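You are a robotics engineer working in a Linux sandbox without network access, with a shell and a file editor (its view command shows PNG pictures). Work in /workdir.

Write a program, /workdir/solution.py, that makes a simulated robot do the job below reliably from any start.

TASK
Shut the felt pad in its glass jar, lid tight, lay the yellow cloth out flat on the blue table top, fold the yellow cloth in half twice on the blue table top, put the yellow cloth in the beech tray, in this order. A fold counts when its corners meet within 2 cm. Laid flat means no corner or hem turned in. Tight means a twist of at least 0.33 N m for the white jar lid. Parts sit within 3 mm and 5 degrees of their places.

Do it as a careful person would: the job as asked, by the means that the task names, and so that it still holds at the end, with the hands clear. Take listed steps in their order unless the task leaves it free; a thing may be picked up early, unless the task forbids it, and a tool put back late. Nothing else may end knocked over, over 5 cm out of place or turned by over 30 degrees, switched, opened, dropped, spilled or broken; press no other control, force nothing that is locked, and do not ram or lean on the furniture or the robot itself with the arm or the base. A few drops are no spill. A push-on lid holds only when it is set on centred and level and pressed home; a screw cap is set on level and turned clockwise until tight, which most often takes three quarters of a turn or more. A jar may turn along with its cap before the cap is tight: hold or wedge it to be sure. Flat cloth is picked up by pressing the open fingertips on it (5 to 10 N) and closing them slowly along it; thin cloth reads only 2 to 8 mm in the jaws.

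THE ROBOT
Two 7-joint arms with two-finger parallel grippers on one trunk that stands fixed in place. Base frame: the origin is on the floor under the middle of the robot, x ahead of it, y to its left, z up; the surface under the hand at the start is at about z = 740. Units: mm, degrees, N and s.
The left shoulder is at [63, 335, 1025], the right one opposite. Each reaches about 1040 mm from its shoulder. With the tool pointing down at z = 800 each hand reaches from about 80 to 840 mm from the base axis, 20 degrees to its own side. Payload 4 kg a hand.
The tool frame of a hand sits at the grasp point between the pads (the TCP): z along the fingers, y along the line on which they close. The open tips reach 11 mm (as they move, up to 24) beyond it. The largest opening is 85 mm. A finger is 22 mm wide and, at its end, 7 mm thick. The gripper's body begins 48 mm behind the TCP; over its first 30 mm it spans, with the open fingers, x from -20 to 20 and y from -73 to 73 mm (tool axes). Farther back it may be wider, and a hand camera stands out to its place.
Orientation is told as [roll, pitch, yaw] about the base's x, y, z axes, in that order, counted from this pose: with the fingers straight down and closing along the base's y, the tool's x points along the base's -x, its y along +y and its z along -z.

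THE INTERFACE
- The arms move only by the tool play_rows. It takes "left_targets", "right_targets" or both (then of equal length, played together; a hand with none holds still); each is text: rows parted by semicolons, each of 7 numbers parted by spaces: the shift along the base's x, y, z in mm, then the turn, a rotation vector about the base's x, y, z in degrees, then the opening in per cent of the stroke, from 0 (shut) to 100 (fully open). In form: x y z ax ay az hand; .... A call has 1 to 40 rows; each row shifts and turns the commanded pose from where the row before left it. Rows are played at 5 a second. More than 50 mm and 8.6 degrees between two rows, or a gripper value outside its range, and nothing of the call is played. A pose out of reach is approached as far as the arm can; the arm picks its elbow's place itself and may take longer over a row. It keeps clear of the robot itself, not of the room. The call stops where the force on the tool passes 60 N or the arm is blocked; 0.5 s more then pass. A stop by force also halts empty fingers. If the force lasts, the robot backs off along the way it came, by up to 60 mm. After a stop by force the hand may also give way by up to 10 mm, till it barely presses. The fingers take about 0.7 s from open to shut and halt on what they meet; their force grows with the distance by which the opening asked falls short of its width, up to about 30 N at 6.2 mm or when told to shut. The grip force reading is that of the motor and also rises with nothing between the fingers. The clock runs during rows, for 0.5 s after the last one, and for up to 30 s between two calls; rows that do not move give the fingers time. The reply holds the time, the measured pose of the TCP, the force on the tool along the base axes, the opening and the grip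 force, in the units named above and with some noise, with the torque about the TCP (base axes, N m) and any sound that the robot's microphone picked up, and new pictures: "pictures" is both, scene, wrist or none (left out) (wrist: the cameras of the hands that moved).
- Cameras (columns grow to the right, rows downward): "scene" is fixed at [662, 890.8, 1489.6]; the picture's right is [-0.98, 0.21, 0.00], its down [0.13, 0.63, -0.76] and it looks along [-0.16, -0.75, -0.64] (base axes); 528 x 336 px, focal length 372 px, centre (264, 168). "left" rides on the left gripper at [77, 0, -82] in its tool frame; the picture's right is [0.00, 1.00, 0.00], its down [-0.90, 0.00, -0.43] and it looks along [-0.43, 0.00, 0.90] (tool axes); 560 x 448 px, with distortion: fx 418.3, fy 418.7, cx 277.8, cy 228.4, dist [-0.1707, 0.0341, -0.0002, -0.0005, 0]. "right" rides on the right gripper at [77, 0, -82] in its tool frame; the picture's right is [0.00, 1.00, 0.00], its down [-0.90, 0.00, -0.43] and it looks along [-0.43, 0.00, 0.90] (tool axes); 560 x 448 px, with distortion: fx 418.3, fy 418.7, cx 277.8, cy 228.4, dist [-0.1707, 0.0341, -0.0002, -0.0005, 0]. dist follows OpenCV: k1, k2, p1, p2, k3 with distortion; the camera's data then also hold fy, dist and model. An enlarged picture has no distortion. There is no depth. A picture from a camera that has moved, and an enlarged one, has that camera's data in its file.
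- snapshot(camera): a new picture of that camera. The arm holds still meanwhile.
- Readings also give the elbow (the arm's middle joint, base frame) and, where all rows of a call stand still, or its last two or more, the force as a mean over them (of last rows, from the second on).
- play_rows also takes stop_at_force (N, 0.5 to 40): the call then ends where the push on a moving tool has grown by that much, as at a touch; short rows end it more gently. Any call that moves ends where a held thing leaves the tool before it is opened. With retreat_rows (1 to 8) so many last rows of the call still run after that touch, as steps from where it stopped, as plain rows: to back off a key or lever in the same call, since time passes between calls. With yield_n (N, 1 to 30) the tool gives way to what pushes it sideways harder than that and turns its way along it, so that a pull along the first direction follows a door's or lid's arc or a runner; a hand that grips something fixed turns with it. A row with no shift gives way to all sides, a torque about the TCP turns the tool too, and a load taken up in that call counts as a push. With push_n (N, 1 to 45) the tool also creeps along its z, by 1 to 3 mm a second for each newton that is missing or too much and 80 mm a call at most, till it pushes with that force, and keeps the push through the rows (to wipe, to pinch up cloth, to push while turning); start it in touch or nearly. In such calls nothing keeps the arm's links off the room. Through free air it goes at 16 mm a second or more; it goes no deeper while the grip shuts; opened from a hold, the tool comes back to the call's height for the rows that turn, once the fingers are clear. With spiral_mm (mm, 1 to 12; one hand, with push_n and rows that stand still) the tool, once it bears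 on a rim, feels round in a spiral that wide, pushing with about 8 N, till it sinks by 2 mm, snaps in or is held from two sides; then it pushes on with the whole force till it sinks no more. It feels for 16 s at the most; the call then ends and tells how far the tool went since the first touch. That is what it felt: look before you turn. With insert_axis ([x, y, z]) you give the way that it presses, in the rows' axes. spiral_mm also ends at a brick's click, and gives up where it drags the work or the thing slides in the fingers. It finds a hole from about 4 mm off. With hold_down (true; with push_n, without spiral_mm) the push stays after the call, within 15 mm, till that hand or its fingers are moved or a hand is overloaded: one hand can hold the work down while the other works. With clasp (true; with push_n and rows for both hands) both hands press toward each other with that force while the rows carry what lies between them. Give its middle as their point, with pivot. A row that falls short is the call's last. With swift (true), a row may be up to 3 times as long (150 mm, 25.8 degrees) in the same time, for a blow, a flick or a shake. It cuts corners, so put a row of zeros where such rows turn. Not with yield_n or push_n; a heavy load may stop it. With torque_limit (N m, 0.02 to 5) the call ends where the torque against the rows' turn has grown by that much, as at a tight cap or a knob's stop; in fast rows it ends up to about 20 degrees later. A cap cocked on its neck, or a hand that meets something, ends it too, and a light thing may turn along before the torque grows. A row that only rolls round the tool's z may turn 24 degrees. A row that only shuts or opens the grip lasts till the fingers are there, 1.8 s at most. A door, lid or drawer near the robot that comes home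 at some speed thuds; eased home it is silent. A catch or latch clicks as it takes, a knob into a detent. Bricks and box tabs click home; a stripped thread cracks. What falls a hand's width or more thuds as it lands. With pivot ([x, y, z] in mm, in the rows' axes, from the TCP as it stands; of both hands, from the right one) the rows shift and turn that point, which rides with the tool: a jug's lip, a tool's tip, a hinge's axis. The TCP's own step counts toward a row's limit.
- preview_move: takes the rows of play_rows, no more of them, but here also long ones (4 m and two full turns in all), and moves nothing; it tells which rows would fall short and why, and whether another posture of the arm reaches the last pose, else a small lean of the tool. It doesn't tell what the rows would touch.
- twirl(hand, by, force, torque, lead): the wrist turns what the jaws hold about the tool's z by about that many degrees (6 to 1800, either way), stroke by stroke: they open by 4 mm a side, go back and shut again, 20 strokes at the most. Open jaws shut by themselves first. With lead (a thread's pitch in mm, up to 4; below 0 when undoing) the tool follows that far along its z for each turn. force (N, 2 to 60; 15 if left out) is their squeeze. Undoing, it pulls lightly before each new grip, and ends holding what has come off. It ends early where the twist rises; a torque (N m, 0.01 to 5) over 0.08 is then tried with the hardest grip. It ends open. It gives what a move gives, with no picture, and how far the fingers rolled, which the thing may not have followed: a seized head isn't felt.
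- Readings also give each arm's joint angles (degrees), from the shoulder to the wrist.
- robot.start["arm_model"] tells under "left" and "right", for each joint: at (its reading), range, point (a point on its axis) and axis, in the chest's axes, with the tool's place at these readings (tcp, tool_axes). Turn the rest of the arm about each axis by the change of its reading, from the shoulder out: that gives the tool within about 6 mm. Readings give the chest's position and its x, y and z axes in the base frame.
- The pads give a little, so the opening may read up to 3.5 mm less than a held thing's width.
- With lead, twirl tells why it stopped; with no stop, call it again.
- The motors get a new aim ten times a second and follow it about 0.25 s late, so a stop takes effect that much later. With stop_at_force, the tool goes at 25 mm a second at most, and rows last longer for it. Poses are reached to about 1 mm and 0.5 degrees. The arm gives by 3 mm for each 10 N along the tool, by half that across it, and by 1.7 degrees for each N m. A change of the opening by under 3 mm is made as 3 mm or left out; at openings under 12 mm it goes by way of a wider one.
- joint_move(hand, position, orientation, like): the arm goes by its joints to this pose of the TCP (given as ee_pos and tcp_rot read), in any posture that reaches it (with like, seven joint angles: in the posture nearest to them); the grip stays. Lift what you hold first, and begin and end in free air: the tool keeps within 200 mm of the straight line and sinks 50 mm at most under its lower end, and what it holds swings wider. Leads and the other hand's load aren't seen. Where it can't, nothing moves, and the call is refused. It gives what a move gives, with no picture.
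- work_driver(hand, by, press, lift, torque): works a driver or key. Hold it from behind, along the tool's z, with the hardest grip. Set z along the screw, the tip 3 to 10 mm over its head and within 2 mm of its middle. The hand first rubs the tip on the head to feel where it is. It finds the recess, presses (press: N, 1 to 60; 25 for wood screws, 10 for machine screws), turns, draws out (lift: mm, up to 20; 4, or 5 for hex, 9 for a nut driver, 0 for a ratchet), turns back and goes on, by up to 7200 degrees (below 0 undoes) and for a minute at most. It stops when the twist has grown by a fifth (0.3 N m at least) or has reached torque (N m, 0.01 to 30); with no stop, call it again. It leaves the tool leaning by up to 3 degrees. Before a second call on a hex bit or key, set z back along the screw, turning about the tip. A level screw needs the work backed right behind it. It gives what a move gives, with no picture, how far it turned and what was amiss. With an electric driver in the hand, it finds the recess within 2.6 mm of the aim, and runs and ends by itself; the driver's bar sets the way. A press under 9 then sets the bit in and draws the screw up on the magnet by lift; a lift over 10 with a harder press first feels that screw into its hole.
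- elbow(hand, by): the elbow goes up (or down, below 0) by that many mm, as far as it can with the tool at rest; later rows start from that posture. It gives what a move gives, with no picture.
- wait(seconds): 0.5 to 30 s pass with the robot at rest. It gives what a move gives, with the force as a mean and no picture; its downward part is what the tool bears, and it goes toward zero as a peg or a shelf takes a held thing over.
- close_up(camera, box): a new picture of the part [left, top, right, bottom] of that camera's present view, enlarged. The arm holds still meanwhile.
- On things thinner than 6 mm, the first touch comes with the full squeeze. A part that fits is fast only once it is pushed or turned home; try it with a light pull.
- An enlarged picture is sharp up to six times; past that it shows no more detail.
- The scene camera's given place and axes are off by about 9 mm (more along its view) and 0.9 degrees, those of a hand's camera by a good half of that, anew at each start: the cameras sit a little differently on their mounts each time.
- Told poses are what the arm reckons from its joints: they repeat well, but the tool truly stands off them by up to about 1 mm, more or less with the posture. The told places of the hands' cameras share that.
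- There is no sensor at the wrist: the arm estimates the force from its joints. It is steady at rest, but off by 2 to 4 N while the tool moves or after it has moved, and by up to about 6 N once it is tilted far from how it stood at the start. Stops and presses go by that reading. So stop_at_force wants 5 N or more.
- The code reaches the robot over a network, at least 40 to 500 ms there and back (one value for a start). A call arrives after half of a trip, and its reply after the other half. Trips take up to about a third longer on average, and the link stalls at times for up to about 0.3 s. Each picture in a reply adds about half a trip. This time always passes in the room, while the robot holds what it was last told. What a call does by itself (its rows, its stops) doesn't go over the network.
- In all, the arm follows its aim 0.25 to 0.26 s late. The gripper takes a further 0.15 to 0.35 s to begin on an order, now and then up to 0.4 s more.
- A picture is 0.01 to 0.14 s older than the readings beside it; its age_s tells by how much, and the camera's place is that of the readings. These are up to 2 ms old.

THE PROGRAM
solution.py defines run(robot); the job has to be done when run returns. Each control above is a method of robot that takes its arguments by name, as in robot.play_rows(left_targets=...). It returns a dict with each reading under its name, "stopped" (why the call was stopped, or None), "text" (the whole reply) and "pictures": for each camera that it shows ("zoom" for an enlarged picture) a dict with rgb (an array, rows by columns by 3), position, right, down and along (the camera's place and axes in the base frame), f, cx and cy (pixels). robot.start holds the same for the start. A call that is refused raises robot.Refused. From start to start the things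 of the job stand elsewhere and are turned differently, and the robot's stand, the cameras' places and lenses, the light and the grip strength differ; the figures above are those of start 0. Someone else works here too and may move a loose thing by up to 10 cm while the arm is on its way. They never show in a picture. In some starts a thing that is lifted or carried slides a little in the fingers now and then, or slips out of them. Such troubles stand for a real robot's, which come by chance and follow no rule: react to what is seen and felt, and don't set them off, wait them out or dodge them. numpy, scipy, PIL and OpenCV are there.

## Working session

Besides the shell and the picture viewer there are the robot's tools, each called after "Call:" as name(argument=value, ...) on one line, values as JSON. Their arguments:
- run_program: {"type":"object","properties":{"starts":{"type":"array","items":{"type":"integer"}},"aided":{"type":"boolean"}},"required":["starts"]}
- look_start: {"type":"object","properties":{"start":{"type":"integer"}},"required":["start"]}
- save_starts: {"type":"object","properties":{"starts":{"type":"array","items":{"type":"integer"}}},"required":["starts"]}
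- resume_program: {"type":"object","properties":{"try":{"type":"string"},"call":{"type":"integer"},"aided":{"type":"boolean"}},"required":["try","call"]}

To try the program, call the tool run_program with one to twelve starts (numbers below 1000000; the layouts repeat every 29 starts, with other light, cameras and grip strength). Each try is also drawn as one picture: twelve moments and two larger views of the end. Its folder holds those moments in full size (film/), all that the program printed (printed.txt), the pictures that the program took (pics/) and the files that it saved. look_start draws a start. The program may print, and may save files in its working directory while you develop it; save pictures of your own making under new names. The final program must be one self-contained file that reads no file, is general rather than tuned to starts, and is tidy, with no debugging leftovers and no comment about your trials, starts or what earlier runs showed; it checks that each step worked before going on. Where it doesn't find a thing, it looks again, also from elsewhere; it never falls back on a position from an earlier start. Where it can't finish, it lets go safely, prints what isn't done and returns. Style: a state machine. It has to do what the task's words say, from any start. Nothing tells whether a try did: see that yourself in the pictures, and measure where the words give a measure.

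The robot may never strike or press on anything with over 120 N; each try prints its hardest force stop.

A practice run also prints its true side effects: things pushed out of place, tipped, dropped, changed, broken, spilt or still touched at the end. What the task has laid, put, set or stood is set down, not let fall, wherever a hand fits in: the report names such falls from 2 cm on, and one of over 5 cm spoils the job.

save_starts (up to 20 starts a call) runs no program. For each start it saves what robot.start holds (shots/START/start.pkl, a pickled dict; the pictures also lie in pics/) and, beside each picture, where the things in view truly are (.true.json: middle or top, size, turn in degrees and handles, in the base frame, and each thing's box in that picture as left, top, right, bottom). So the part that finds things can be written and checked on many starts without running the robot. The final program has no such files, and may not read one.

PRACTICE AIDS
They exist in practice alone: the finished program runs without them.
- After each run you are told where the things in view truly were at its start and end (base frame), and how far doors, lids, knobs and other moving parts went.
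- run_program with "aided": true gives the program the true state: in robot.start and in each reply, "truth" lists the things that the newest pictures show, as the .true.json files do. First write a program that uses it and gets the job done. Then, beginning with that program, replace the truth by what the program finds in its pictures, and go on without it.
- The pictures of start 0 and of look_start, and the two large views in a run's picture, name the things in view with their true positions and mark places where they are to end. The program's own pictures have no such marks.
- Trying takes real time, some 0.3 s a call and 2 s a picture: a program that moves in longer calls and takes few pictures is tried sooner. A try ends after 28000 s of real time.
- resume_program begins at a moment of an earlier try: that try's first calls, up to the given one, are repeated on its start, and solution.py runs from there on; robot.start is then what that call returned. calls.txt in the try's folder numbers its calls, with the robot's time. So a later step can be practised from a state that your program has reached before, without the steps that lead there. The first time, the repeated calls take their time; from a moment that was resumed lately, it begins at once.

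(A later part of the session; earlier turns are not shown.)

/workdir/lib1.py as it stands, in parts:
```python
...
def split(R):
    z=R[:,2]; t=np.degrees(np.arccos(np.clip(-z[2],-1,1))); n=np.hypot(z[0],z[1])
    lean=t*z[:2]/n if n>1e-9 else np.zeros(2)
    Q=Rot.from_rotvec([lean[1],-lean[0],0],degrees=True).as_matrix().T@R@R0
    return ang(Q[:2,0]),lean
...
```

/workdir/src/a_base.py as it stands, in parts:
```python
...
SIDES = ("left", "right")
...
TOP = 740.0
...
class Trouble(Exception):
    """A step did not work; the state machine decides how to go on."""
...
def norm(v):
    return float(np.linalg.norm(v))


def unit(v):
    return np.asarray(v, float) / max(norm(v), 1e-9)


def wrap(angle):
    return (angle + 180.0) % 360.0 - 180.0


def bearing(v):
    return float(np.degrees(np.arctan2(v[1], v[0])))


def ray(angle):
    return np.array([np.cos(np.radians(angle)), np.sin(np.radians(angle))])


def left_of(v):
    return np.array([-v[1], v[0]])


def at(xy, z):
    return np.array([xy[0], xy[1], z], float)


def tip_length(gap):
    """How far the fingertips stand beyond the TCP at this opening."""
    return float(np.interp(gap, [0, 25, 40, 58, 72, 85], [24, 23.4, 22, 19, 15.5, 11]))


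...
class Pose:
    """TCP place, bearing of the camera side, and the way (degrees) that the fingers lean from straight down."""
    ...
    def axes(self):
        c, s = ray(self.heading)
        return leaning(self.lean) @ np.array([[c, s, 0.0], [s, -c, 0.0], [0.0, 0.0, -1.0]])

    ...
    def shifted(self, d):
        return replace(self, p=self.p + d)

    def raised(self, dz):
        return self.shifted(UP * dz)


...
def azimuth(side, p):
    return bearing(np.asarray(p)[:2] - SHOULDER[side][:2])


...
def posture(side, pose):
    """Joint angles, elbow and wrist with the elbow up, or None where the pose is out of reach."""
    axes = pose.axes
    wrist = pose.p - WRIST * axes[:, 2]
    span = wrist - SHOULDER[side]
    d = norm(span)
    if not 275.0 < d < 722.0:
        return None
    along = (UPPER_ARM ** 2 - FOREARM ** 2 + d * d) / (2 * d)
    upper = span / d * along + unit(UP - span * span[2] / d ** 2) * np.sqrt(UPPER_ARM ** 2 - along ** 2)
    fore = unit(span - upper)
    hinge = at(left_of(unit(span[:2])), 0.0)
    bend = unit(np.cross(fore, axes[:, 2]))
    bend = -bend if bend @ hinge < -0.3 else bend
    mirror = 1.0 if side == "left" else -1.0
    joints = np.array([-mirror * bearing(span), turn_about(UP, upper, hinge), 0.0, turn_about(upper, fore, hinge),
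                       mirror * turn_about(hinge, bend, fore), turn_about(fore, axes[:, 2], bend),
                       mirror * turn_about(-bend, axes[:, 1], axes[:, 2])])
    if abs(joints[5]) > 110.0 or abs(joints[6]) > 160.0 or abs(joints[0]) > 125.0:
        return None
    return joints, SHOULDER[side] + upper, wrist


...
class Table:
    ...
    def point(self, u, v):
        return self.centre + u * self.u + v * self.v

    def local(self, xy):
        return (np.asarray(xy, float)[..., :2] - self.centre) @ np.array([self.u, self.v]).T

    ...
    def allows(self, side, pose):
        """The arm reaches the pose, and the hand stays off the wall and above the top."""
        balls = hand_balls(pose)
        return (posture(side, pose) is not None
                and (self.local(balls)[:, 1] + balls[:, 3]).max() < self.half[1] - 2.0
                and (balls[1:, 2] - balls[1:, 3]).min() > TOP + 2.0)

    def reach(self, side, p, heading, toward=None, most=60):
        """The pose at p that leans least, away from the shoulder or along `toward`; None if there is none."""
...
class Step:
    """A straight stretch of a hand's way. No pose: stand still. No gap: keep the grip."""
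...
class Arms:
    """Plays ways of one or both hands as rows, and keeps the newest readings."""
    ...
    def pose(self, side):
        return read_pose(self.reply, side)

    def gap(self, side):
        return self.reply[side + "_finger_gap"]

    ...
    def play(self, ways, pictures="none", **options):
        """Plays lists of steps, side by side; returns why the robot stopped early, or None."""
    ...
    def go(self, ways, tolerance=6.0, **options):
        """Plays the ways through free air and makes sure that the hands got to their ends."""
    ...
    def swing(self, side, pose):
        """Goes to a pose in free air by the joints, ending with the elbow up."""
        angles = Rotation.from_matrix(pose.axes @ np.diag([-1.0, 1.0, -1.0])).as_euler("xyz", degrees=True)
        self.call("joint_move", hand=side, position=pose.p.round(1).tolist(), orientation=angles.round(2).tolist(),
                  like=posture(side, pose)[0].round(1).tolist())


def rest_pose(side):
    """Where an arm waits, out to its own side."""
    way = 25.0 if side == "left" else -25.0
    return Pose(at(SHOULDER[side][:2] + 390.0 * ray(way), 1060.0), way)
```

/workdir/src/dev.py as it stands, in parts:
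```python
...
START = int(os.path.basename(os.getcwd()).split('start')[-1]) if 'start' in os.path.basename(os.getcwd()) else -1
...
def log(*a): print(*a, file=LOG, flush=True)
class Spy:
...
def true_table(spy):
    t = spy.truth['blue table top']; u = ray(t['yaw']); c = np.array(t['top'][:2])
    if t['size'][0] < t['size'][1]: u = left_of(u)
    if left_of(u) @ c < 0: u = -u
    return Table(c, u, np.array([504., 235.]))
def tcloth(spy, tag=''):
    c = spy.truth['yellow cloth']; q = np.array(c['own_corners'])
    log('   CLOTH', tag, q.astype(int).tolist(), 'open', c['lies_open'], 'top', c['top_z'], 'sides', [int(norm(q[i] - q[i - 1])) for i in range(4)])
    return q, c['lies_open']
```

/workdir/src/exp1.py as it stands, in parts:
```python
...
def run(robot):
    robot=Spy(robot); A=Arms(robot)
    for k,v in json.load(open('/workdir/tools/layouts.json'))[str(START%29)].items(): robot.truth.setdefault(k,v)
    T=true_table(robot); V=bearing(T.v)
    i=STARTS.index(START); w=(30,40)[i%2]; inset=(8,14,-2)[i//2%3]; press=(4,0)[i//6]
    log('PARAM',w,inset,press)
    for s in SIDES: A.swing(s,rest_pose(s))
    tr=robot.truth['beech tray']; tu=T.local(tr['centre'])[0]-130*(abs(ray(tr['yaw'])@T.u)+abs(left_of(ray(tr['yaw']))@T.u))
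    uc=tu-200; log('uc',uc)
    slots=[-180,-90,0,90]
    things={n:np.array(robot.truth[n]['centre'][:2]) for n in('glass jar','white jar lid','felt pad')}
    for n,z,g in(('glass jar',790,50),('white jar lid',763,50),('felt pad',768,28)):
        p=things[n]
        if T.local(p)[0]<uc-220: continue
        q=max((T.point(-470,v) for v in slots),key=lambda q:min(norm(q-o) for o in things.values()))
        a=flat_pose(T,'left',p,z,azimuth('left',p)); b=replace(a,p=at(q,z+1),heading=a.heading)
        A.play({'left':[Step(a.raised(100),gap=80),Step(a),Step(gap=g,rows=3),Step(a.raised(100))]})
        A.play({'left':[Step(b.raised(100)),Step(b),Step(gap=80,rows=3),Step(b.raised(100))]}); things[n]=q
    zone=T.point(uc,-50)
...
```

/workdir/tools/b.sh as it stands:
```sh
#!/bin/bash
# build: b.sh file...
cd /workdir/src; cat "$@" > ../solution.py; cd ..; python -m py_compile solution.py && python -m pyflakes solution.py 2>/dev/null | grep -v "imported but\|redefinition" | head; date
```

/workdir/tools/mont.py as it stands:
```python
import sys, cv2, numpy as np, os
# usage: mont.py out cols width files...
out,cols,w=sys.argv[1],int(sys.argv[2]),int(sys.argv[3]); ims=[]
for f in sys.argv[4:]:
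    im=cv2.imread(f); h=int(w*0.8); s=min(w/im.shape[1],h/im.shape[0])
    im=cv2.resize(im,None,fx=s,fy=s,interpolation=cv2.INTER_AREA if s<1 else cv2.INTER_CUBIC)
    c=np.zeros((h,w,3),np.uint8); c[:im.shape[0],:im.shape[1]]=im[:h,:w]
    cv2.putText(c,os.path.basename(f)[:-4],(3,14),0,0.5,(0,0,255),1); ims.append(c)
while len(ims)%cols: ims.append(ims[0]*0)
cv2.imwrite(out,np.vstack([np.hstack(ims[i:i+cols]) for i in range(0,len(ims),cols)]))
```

View /workdir/out/m.png

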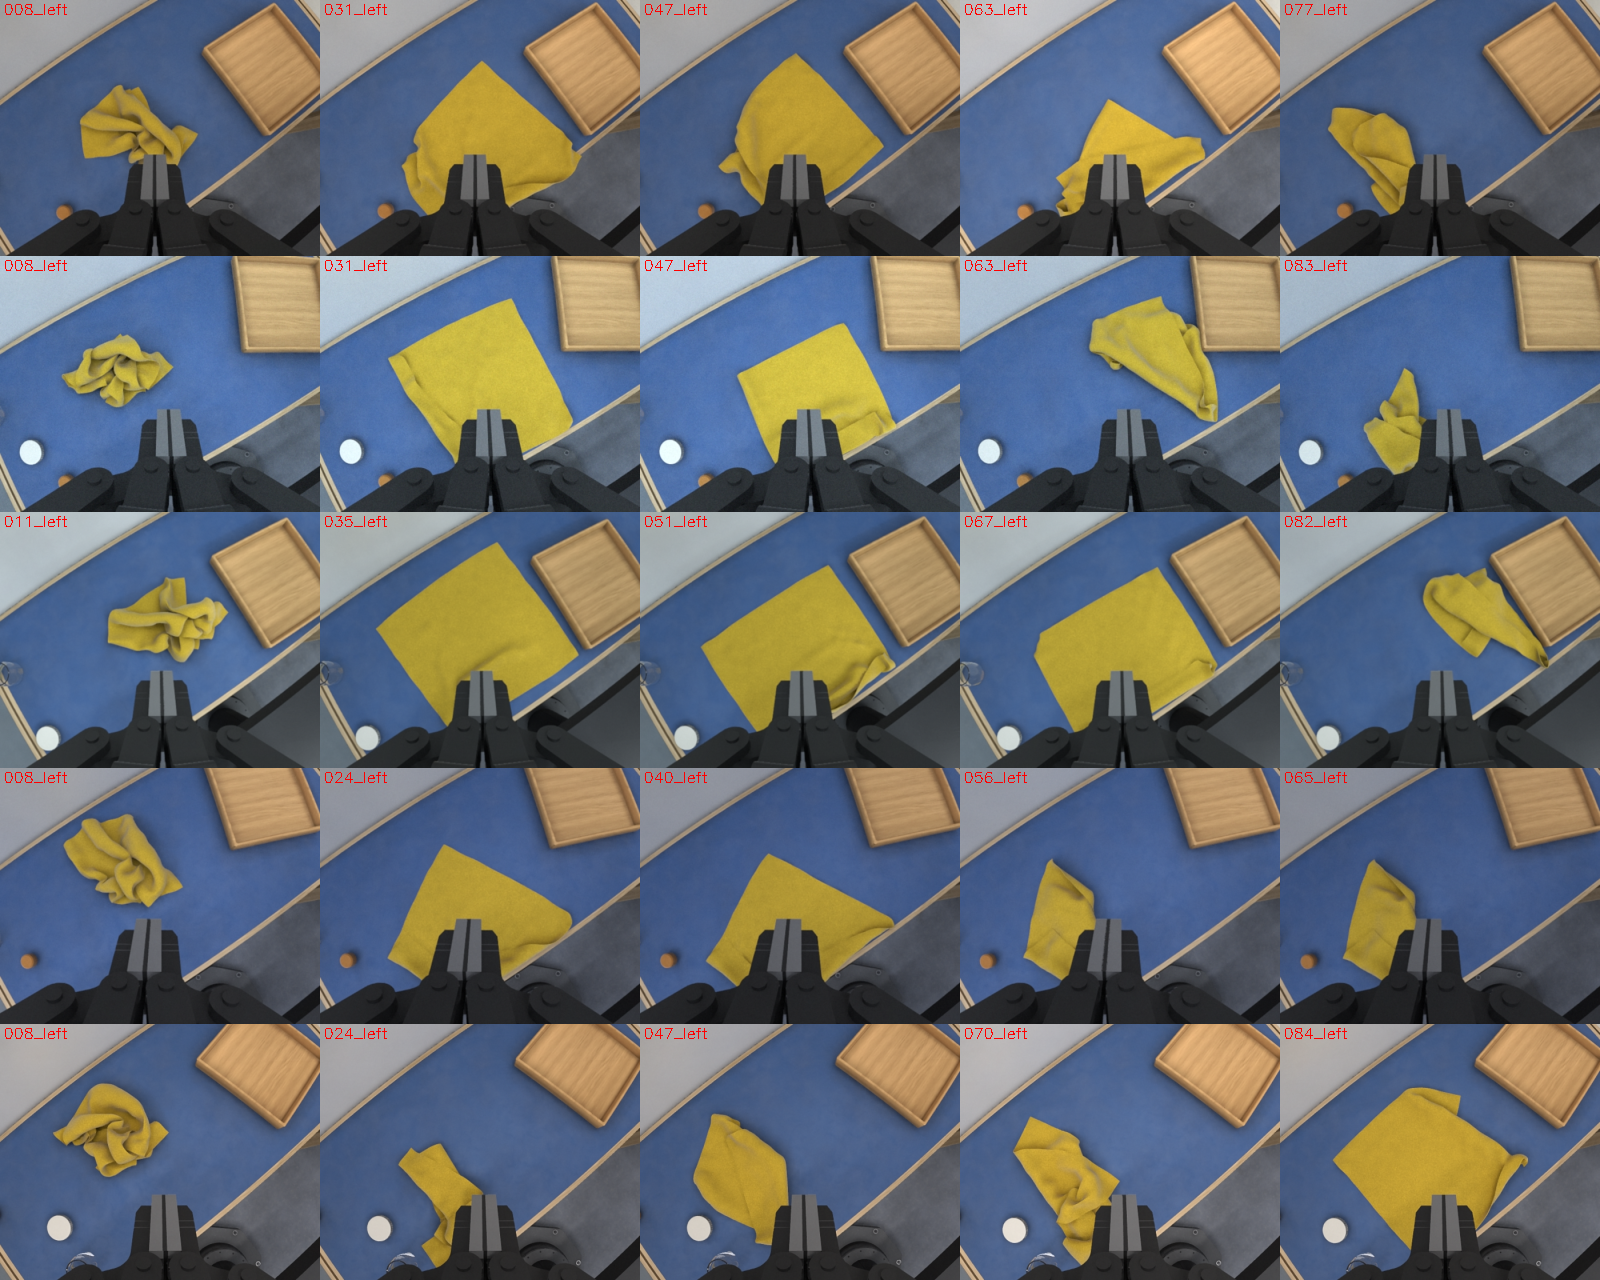

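```bash
cd /workdir; cat > tools/pinches.py <<'EOF'
import sys,re,glob
for d in sorted(glob.glob(f'runs/{sys.argv[1]}_start*'),key=lambda x:int(x.split('start')[1])):
    L=open(d+'/log.txt').read().split('\n'); o=d.split('start')[1]+' '+''.join(l for l in L if l.startswith('PARAM'))+': '; cur={}
    for i,l in enumerate(L):
        g={m[0]:m[1] for m in re.findall(r'\|([lr]) .*?gap ([\d.]+/\d+)',l)}
        if 'pinch<' in l and 'wrist' in l: cur.update(g)
        elif "'pictures': 'scene'}" in l and cur:
            o+=' '.join(f"{h}{cur[h]}>{g.get(h,'').split('/')[0]}" for h in cur)+' | '; cur={}
    print(o)
EOF
python tools/pinches.py 014; python tools/mont.py out/m.png 4 400 runs/014_start7/film/0[2-9]*.png runs/014_start7/pics/0{25,26,27,28,29,30,31,32,33,34,41,42}*.png 2>/dev/null; ls runs/014_start7/pics | grep png | tr '\n' ' '
```

```text
0 PARAM 30 8 4: l2.9/13>2.9 r11.2/3>0.0 | l0.0/24>0.0 r2.9/8>2.6 | l2.6/4>3.2 r2.6/30>1.9 | l0.3/0>0.0 r0.0/24>0.0 | l0.6/30>0.0 r2.9/4>2.9 | 
1 PARAM 40 8 4: l2.7/33>2.7 r2.3/33>2.3 | l3.0/8>1.9 r1.1/33>0.0 | l1.9/33>1.9 r2.7/9>2.3 | l3.4/6>3.4 r0.0/27>0.0 | l1.9/6>0.0 r2.3/3>2.3 | 
2 PARAM 30 14 4: l11.9/27>11.5 r1.0/3>0.0 | l2.8/8>2.8 r1.8/1>0.0 | l2.8/5>2.8 r0.0/23>0.0 | l2.8/8>2.8 r0.0/23>0.0 | l3.5/8>0.0 r5.2/28>2.8 | 
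5 PARAM 40 14 4: l2.8/28>2.5 r2.0/28>2.0 | l1.5/35>1.5 r2.0/34>2.0 | l0.0/14>0.0 r2.5/6>2.5 | l2.0/35>2.0 r0.0/27>0.0 | l0.0/28>0.0 r0.0/13>0.0 | 
6 PARAM 30 -2 4: l2.4/9>2.4 r0.0/32>0.0 | l1.6/40>1.6 r0.0/32>0.0 | l2.4/13>2.0 r0.0/32>0.0 | l2.0/40>2.4 r1.6/40>1.6 | l0.0/2>0.0 r2.4/7>2.4 | 
7 PARAM 40 -2 4: l2.4/10>2.4 r1.6/28>1.6 | l3.2/14>3.2 r2.4/29>2.4 | l2.4/29>2.4 r2.8/28>2.8 | l0.0/11>0.0 r2.4/30>2.4 | 
14 PARAM 30 8 0: l2.4/14>2.7 r4.1/5>2.0 | l2.4/5>2.4 r2.0/8>0.0 | l3.6/11>3.2 r0.0/32>0.0 | l3.2/6>3.2 r0.0/30>0.0 | l2.4/17>2.0 r0.9/40>0.0 | 
19 PARAM 40 8 0: l3.3/41>3.0 r0.0/31>0.0 | l7.0/22>3.3 r1.9/30>1.9 | 
20 PARAM 30 14 0: l3.2/32>3.2 r4.0/4>1.6 | l2.0/33>2.0 r0.0/27>0.0 | 
21 PARAM 40 14 0: l5.2/8>2.9 r3.2/6>2.9 | l7.5/8>3.6 r1.6/1>0.0 | l0.0/36>0.0 r1.6/39>1.6 | l2.3/7>2.3 r3.2/45>3.2 | l2.0/41>2.0 r0.0/36>0.0 | 
26 PARAM 30 -2 0: l4.8/41>3.6 r1.5/41>2.1 | l0.0/30>0.0 r0.0/4>0.0 | l2.1/40>2.1 r0.0/2>0.0 | l0.8/0>0.0 r2.1/41>2.1 | 
28 PARAM 40 -2 0: l54.5/40>54.5 r3.2/42>2.8 | l54.5/39>54.5 r0.0/34>0.0 | l54.5/41>54.5 r0.0/34>0.0 | l54.5/40>54.5 r0.0/34>0.0 | l54.5/40>54.5 r2.0/12>2.0 | 
000_left.png 000_right.png 000_scene.png 011_left.png 011_scene.png 016_left.png 024_right.png 028_scene.png 029_scene.png 032_left.png 032_right.png 035_left.png 035_scene.png 040_left.png 040_right.png 044_scene.png 045_scene.png 048_left.png 048_right.png 051_left.png 051_scene.png 056_left.png 056_right.png 060_scene.png 061_scene.png 064_left.png 064_right.png 067_left.png 067_scene.png 071_left.png 071_right.png 075_scene.png 076_scene.png 079_left.png 079_right.png 082_left.png 082_scene.png 086_left.png 092_right.png 096_scene.png 
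```

```bash
cd /workdir; cat > tools/fails.py <<'EOF'
import sys,re,glob,os,subprocess,cv2,numpy as np
ims=[]
for d in sorted(glob.glob(f'runs/{sys.argv[1]}_start*'),key=lambda x:int(x.split('start')[1])):
    L=open(d+'/log.txt').read().split('\n')
    P={h:[f for f in sorted(glob.glob(d+f'/pics/*_{h}.png'))][1:] for h in('left','right')}; k={'left':0,'right':0}
    for l in L:
        if "'wrist'" in l or "'both'" in l:
            for h,g in re.findall(r'\|([lr]) .*?gap ([\d.]+)/',l):
                h={'l':'left','r':'right'}[h]
                if k[h]>=len(P[h]): continue
                f=P[h][k[h]]; k[h]+=1
                if 'pinch<' in l and float(g)<1.2:
                    im=cv2.imread(f)[130:448,100:460]; im=cv2.resize(im,(200,177),interpolation=cv2.INTER_AREA)
                    cv2.putText(im,d.split('start')[1]+' '+os.path.basename(f)[:5]+' '+g,(3,14),0,0.5,(0,0,255),1); ims.append(im)
while len(ims)%8: ims.append(ims[0]*0)
cv2.imwrite('out/m.png',np.vstack([np.hstack(ims[i:i+8]) for i in range(0,len(ims),8)]))
EOF
python tools/fails.py 014
```

```text
(no output)
```

View /workdir/out/m.png

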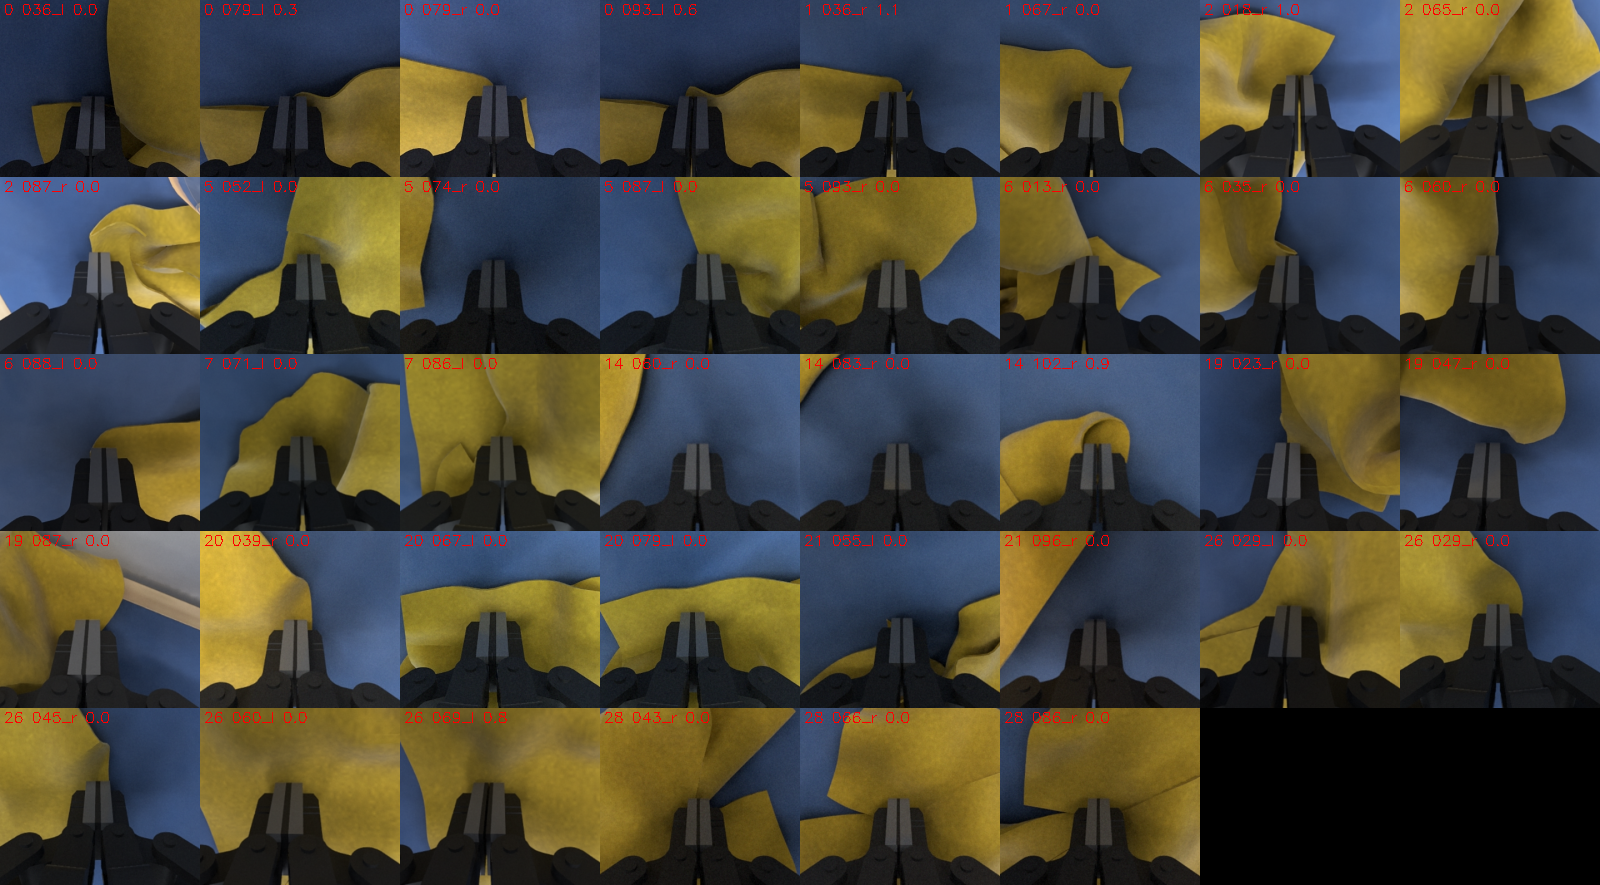

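```bash
cd /workdir; P=runs/014_start7/pics; python tools/mont.py out/m.png 5 320 $P/032_left.png $P/032_right.png $P/040_left.png $P/040_right.png $P/044_scene.png $P/045_scene.png $P/048_left.png $P/048_right.png $P/056_left.png $P/056_right.png $P/060_scene.png $P/061_scene.png $P/064_left.png $P/064_right.png $P/067_scene.png
```

```text
(no output)
```

View /workdir/out/m.png

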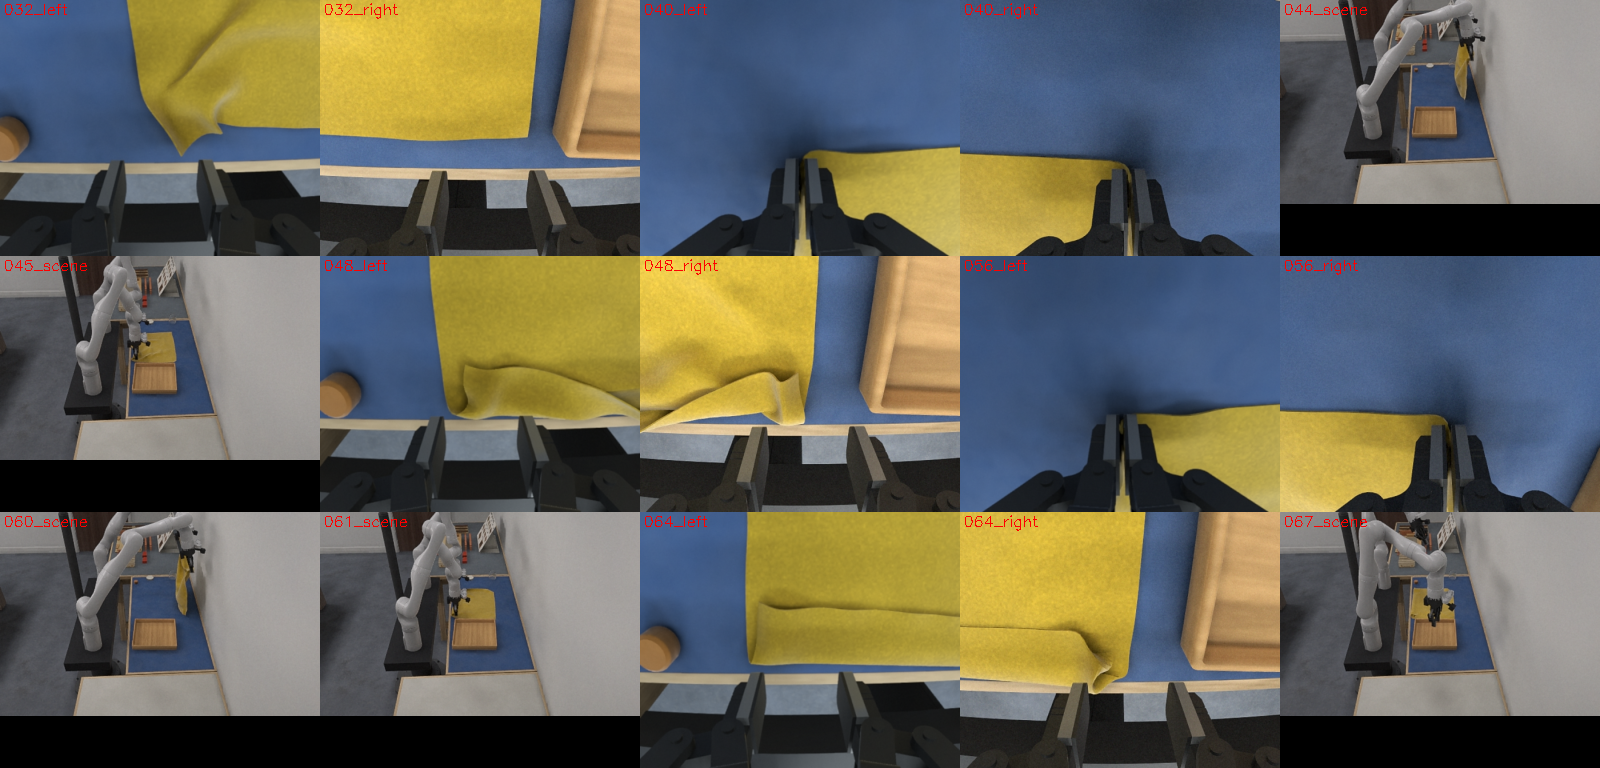

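```bash
cd /workdir; sed -i 's/275.0 < d < 722.0/255.0 < d < 722.0/' src/a_base.py; cat > src/exp2.py <<'EOF'
def look(A,T,side,xy,tag,height=600):
    a=azimuth(side,xy); cam=at(xy-ray(a)*170,TOP+height)
    for tilt in (32,38,44,50):
        P=Pose(cam,a,ray(a)*tilt); P=P.shifted(-P.axes@np.array([77,0,-82.]))
        if T.allows(side,P): break
    A.go({side:[Step(P,gap=85)]},pictures='both')
    return tcloth(A.robot,tag)
def pinch_pose(T,side,xy,close,w):
    best=None
    for h in (bearing(close)+90,bearing(close)-90):
        t=ray(h) if ray(h)@ray(azimuth(side,xy))>0 else -ray(h)
        P=T.reach(side,at(xy,TOP+26),h,t,most=45)
        if P is None: continue
        z=P.axes[:,2]; tl=np.radians(norm(P.lean))
        P=replace(P,p=at(xy,TOP+1+11*np.sin(tl))-z*tip_length(w))
        cost=norm(P.lean)+abs(wrap(h-azimuth(side,xy)))*0.1
        if T.allows(side,P) and (best is None or cost<best[0]): best=(cost,P)
    return best and best[1]
def pinch(A,T,spots,w,push=7):
    P={}
    for s,(xy,d) in spots.items():
        for k in (0,20,-20,45,-45,70,-70,90):
            dd=ray(bearing(d)+k); P[s]=pinch_pose(T,s,xy,dd,w)
            if P[s]: spots[s]=(xy,dd); break
    A.go({s:[Step(P[s].raised(90),gap=w),Step(P[s].raised(15))] for s in P})
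    A.play({s:[Step(P[s].raised(2),speed=60)] for s in P},stop_at_force=8)
    A.play({s:[Step(rows=3)] for s in P},push_n=push)
    A.play({s:[Step(A.pose(s).shifted(at(spots[s][1]*(w-14)/2,tip_length(14)-tip_length(w))),gap=14,rows=6,ramp=True),Step(gap=0,rows=2)] for s in P},push_n=push,pictures='wrist')
    return all(A.gap(s)>1.3 for s in P)
def release(A,T,outs,w,press,extra=0):
    A.play({s:[Step(rows=4)] for s in outs},push_n=press)
    A.play({s:[Step(A.pose(s).shifted(at(outs[s]*w/2,tip_length(w)-24)),gap=w,rows=6,ramp=True),Step(A.pose(s).shifted(at(outs[s]*(w/2+extra),tip_length(w)-24)),rows=2)] for s in outs},push_n=press)
    A.play({s:[Step(A.pose(s).raised(90))] for s in outs},pictures='wrist')
def flat_pose(T,s,xy,z,h):
    t=ray(h) if ray(h)@ray(azimuth(s,xy))>0 else -ray(h)
    P=T.reach(s,at(xy,z),h)
    if P is None: raise Trouble(f'no pose {s} {xy} {z} {h}')
    return P
def park(A): A.play({'right':[Step(rest_pose('right'))],'left':[Step(A.pose('left').raised(100))]})
def run(robot):
    robot=Spy(robot); A=Arms(robot)
    for k,v in json.load(open('/workdir/tools/layouts.json'))[str(START%29)].items(): robot.truth.setdefault(k,v)
    T=true_table(robot); V=bearing(T.v)
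    i=(START//29)%12; ang=(0,45,90)[i%3]; w=(50,62)[i//3%2]; inset=(-3,7)[i//6]
    log('PARAM',ang,w,inset)
    for s in SIDES: A.swing(s,rest_pose(s))
    uc=-135; zone=T.point(uc,-30); out={'left':-T.u,'right':T.u}
    p=np.array(robot.truth['glass jar']['centre'][:2]); a=flat_pose(T,'left',p,790,0); b=replace(a,p=at(T.point(-470,150),791))
    A.play({'left':[Step(a.raised(100),gap=80),Step(a),Step(gap=50,rows=3),Step(a.raised(100)),Step(b.raised(100)),Step(b),Step(gap=80,rows=3),Step(b.raised(100))]})
    def corners(q,pair,ang,w,inset):
        a,b=sorted(pair,key=lambda k:T.local(q[k])[0]); o2={}
        for s,k,o in(('left',a,b),('right',b,a)):
            n=(2*k-o)%4; e=unit(q[o][:2]-q[k][:2]); f=unit(q[n][:2]-q[k][:2]); f=unit(f-e*(e@f)); c=q[k][:2]
            o2[s]={0:(c+e*(inset+w/2)+f*9,e),90:(c+f*(inset+w/2)+e*9,f),45:(c+unit(e+f)*(inset+4+w/2),unit(e+f))}[ang]
        return o2
    def carry(sep,H,*pts):
        return {s:[Step(flat_pose(T,s,T.point(uc,v)+out[s]*sep/2,z,H[s]),speed=sp) for v,z,sp in pts] for s in SIDES}
    def stretch(H,sep0,v):
        A.play({s:[Step(A.pose(s).raised(60))] for s in SIDES})
        A.play(carry(sep0,H,(v,1170,230)))
        A.play(carry(420,H,(v,1170,14)),stop_at_force=5,pictures='scene')
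        sep=norm(A.pose('left').p-A.pose('right').p)-3; log('sep',sep); return sep
    H={s:V for s in SIDES}
    q,op=look(A,T,'left',zone,'look0')
    # first lay, sequential pinches
    for s,k in(('left',2),('right',1)):
        for ww in (45,60,70):
            d=unit(q[:,:2].mean(0)-q[k][:2])
            if pinch(A,T,{s:(q[k][:2]+d*(ww/2+8),d)},ww): break
            A.play({s:[Step(A.pose(s).raised(60))]},pictures='wrist'); q,_=tcloth(robot)
        if s=='left':
            p=A.pose(s); A.go({s:[Step(p.raised(40)),Step(T.reach(s,p.p+at(-T.u*110,60),p.heading))]},pictures='scene'); q,_=tcloth(robot)
    sep=stretch(H,220,190)
    A.play(carry(sep,H,(190,1130,120),(-165,790,150),(-195,767,60)))
    release(A,T,out,50,4,10); park(A)
    for it in range(4):
        q,op=look(A,T,'left',zone,f'look{it+1}')
        fold=op>0.95 and it>0
        away=not fold and it%2==0
        pair=max([(k,(k+1)%4) for k in range(4)],key=lambda p:sum(T.local(q[k])[1] for k in p)*(1 if away else -1))
        sp=corners(q,pair,ang,w,inset)
        if not pinch(A,T,sp,w):
            log('FAILED PINCH'); release(A,T,{s:-sp[s][1] for s in SIDES},w,4); park(A); continue
        H={s:A.pose(s).heading for s in SIDES}; P={s:A.pose(s) for s in SIDES}
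        ed=P['right'].p[:2]-P['left'].p[:2]; turn=wrap(bearing(T.u)-bearing(ed)); H={s:H[s]+turn for s in SIDES}
        outs={s:-ray(bearing(sp[s][1])+turn) for s in SIDES}
        other=[k for k in range(4) if k not in pair]
        f=left_of(unit(ed)); mid=(P['left'].p[:2]+P['right'].p[:2])/2
        L=abs((q[other,:2].mean(0)-mid)@f); e0=abs((q[list(pair),:2].mean(0)-mid)@f); log('L',L,e0,'sep0',norm(ed))
        if fold:
            sep=norm(ed); A.play({s:[Step(A.pose(s).raised(60))] for s in SIDES})
            A.play(carry(sep,H,(-100,1100,230),(-250,1170,200),(-250,960,200),(-80,800,200),(-205+L,785,150)),pictures='scene'); tcloth(robot,'flipped')
            A.play(carry(sep,H,(-205+L*.6,890,150),(-205+L*.4,890,150),(-205+e0+25,795,150),(-205+e0,769,60)),pictures='scene'); tcloth(robot,'folded, held')
            release(A,T,outs,w,4); park(A); look(A,T,'left',zone,'fold1'); return
        sep=stretch(H,norm(ed)-10,-250 if away else 190)
        if away: A.play(carry(sep,H,(-250,960,200),(-80,800,200),(140,790,150),(175-e0,767,60)),pictures='scene')
        else: A.play(carry(sep,H,(190,1130,120),(-175+e0,790,150),(-205+e0,767,60)),pictures='scene')
        release(A,T,outs,w,4,5); park(A)
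EOF
tools/b.sh a_base.py dev.py exp2.py; python -c "print([7+29*k for k in range(12)])"
```

```text
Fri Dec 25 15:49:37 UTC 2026
[7, 36, 65, 94, 123, 152, 181, 210, 239, 268, 297, 326]
```

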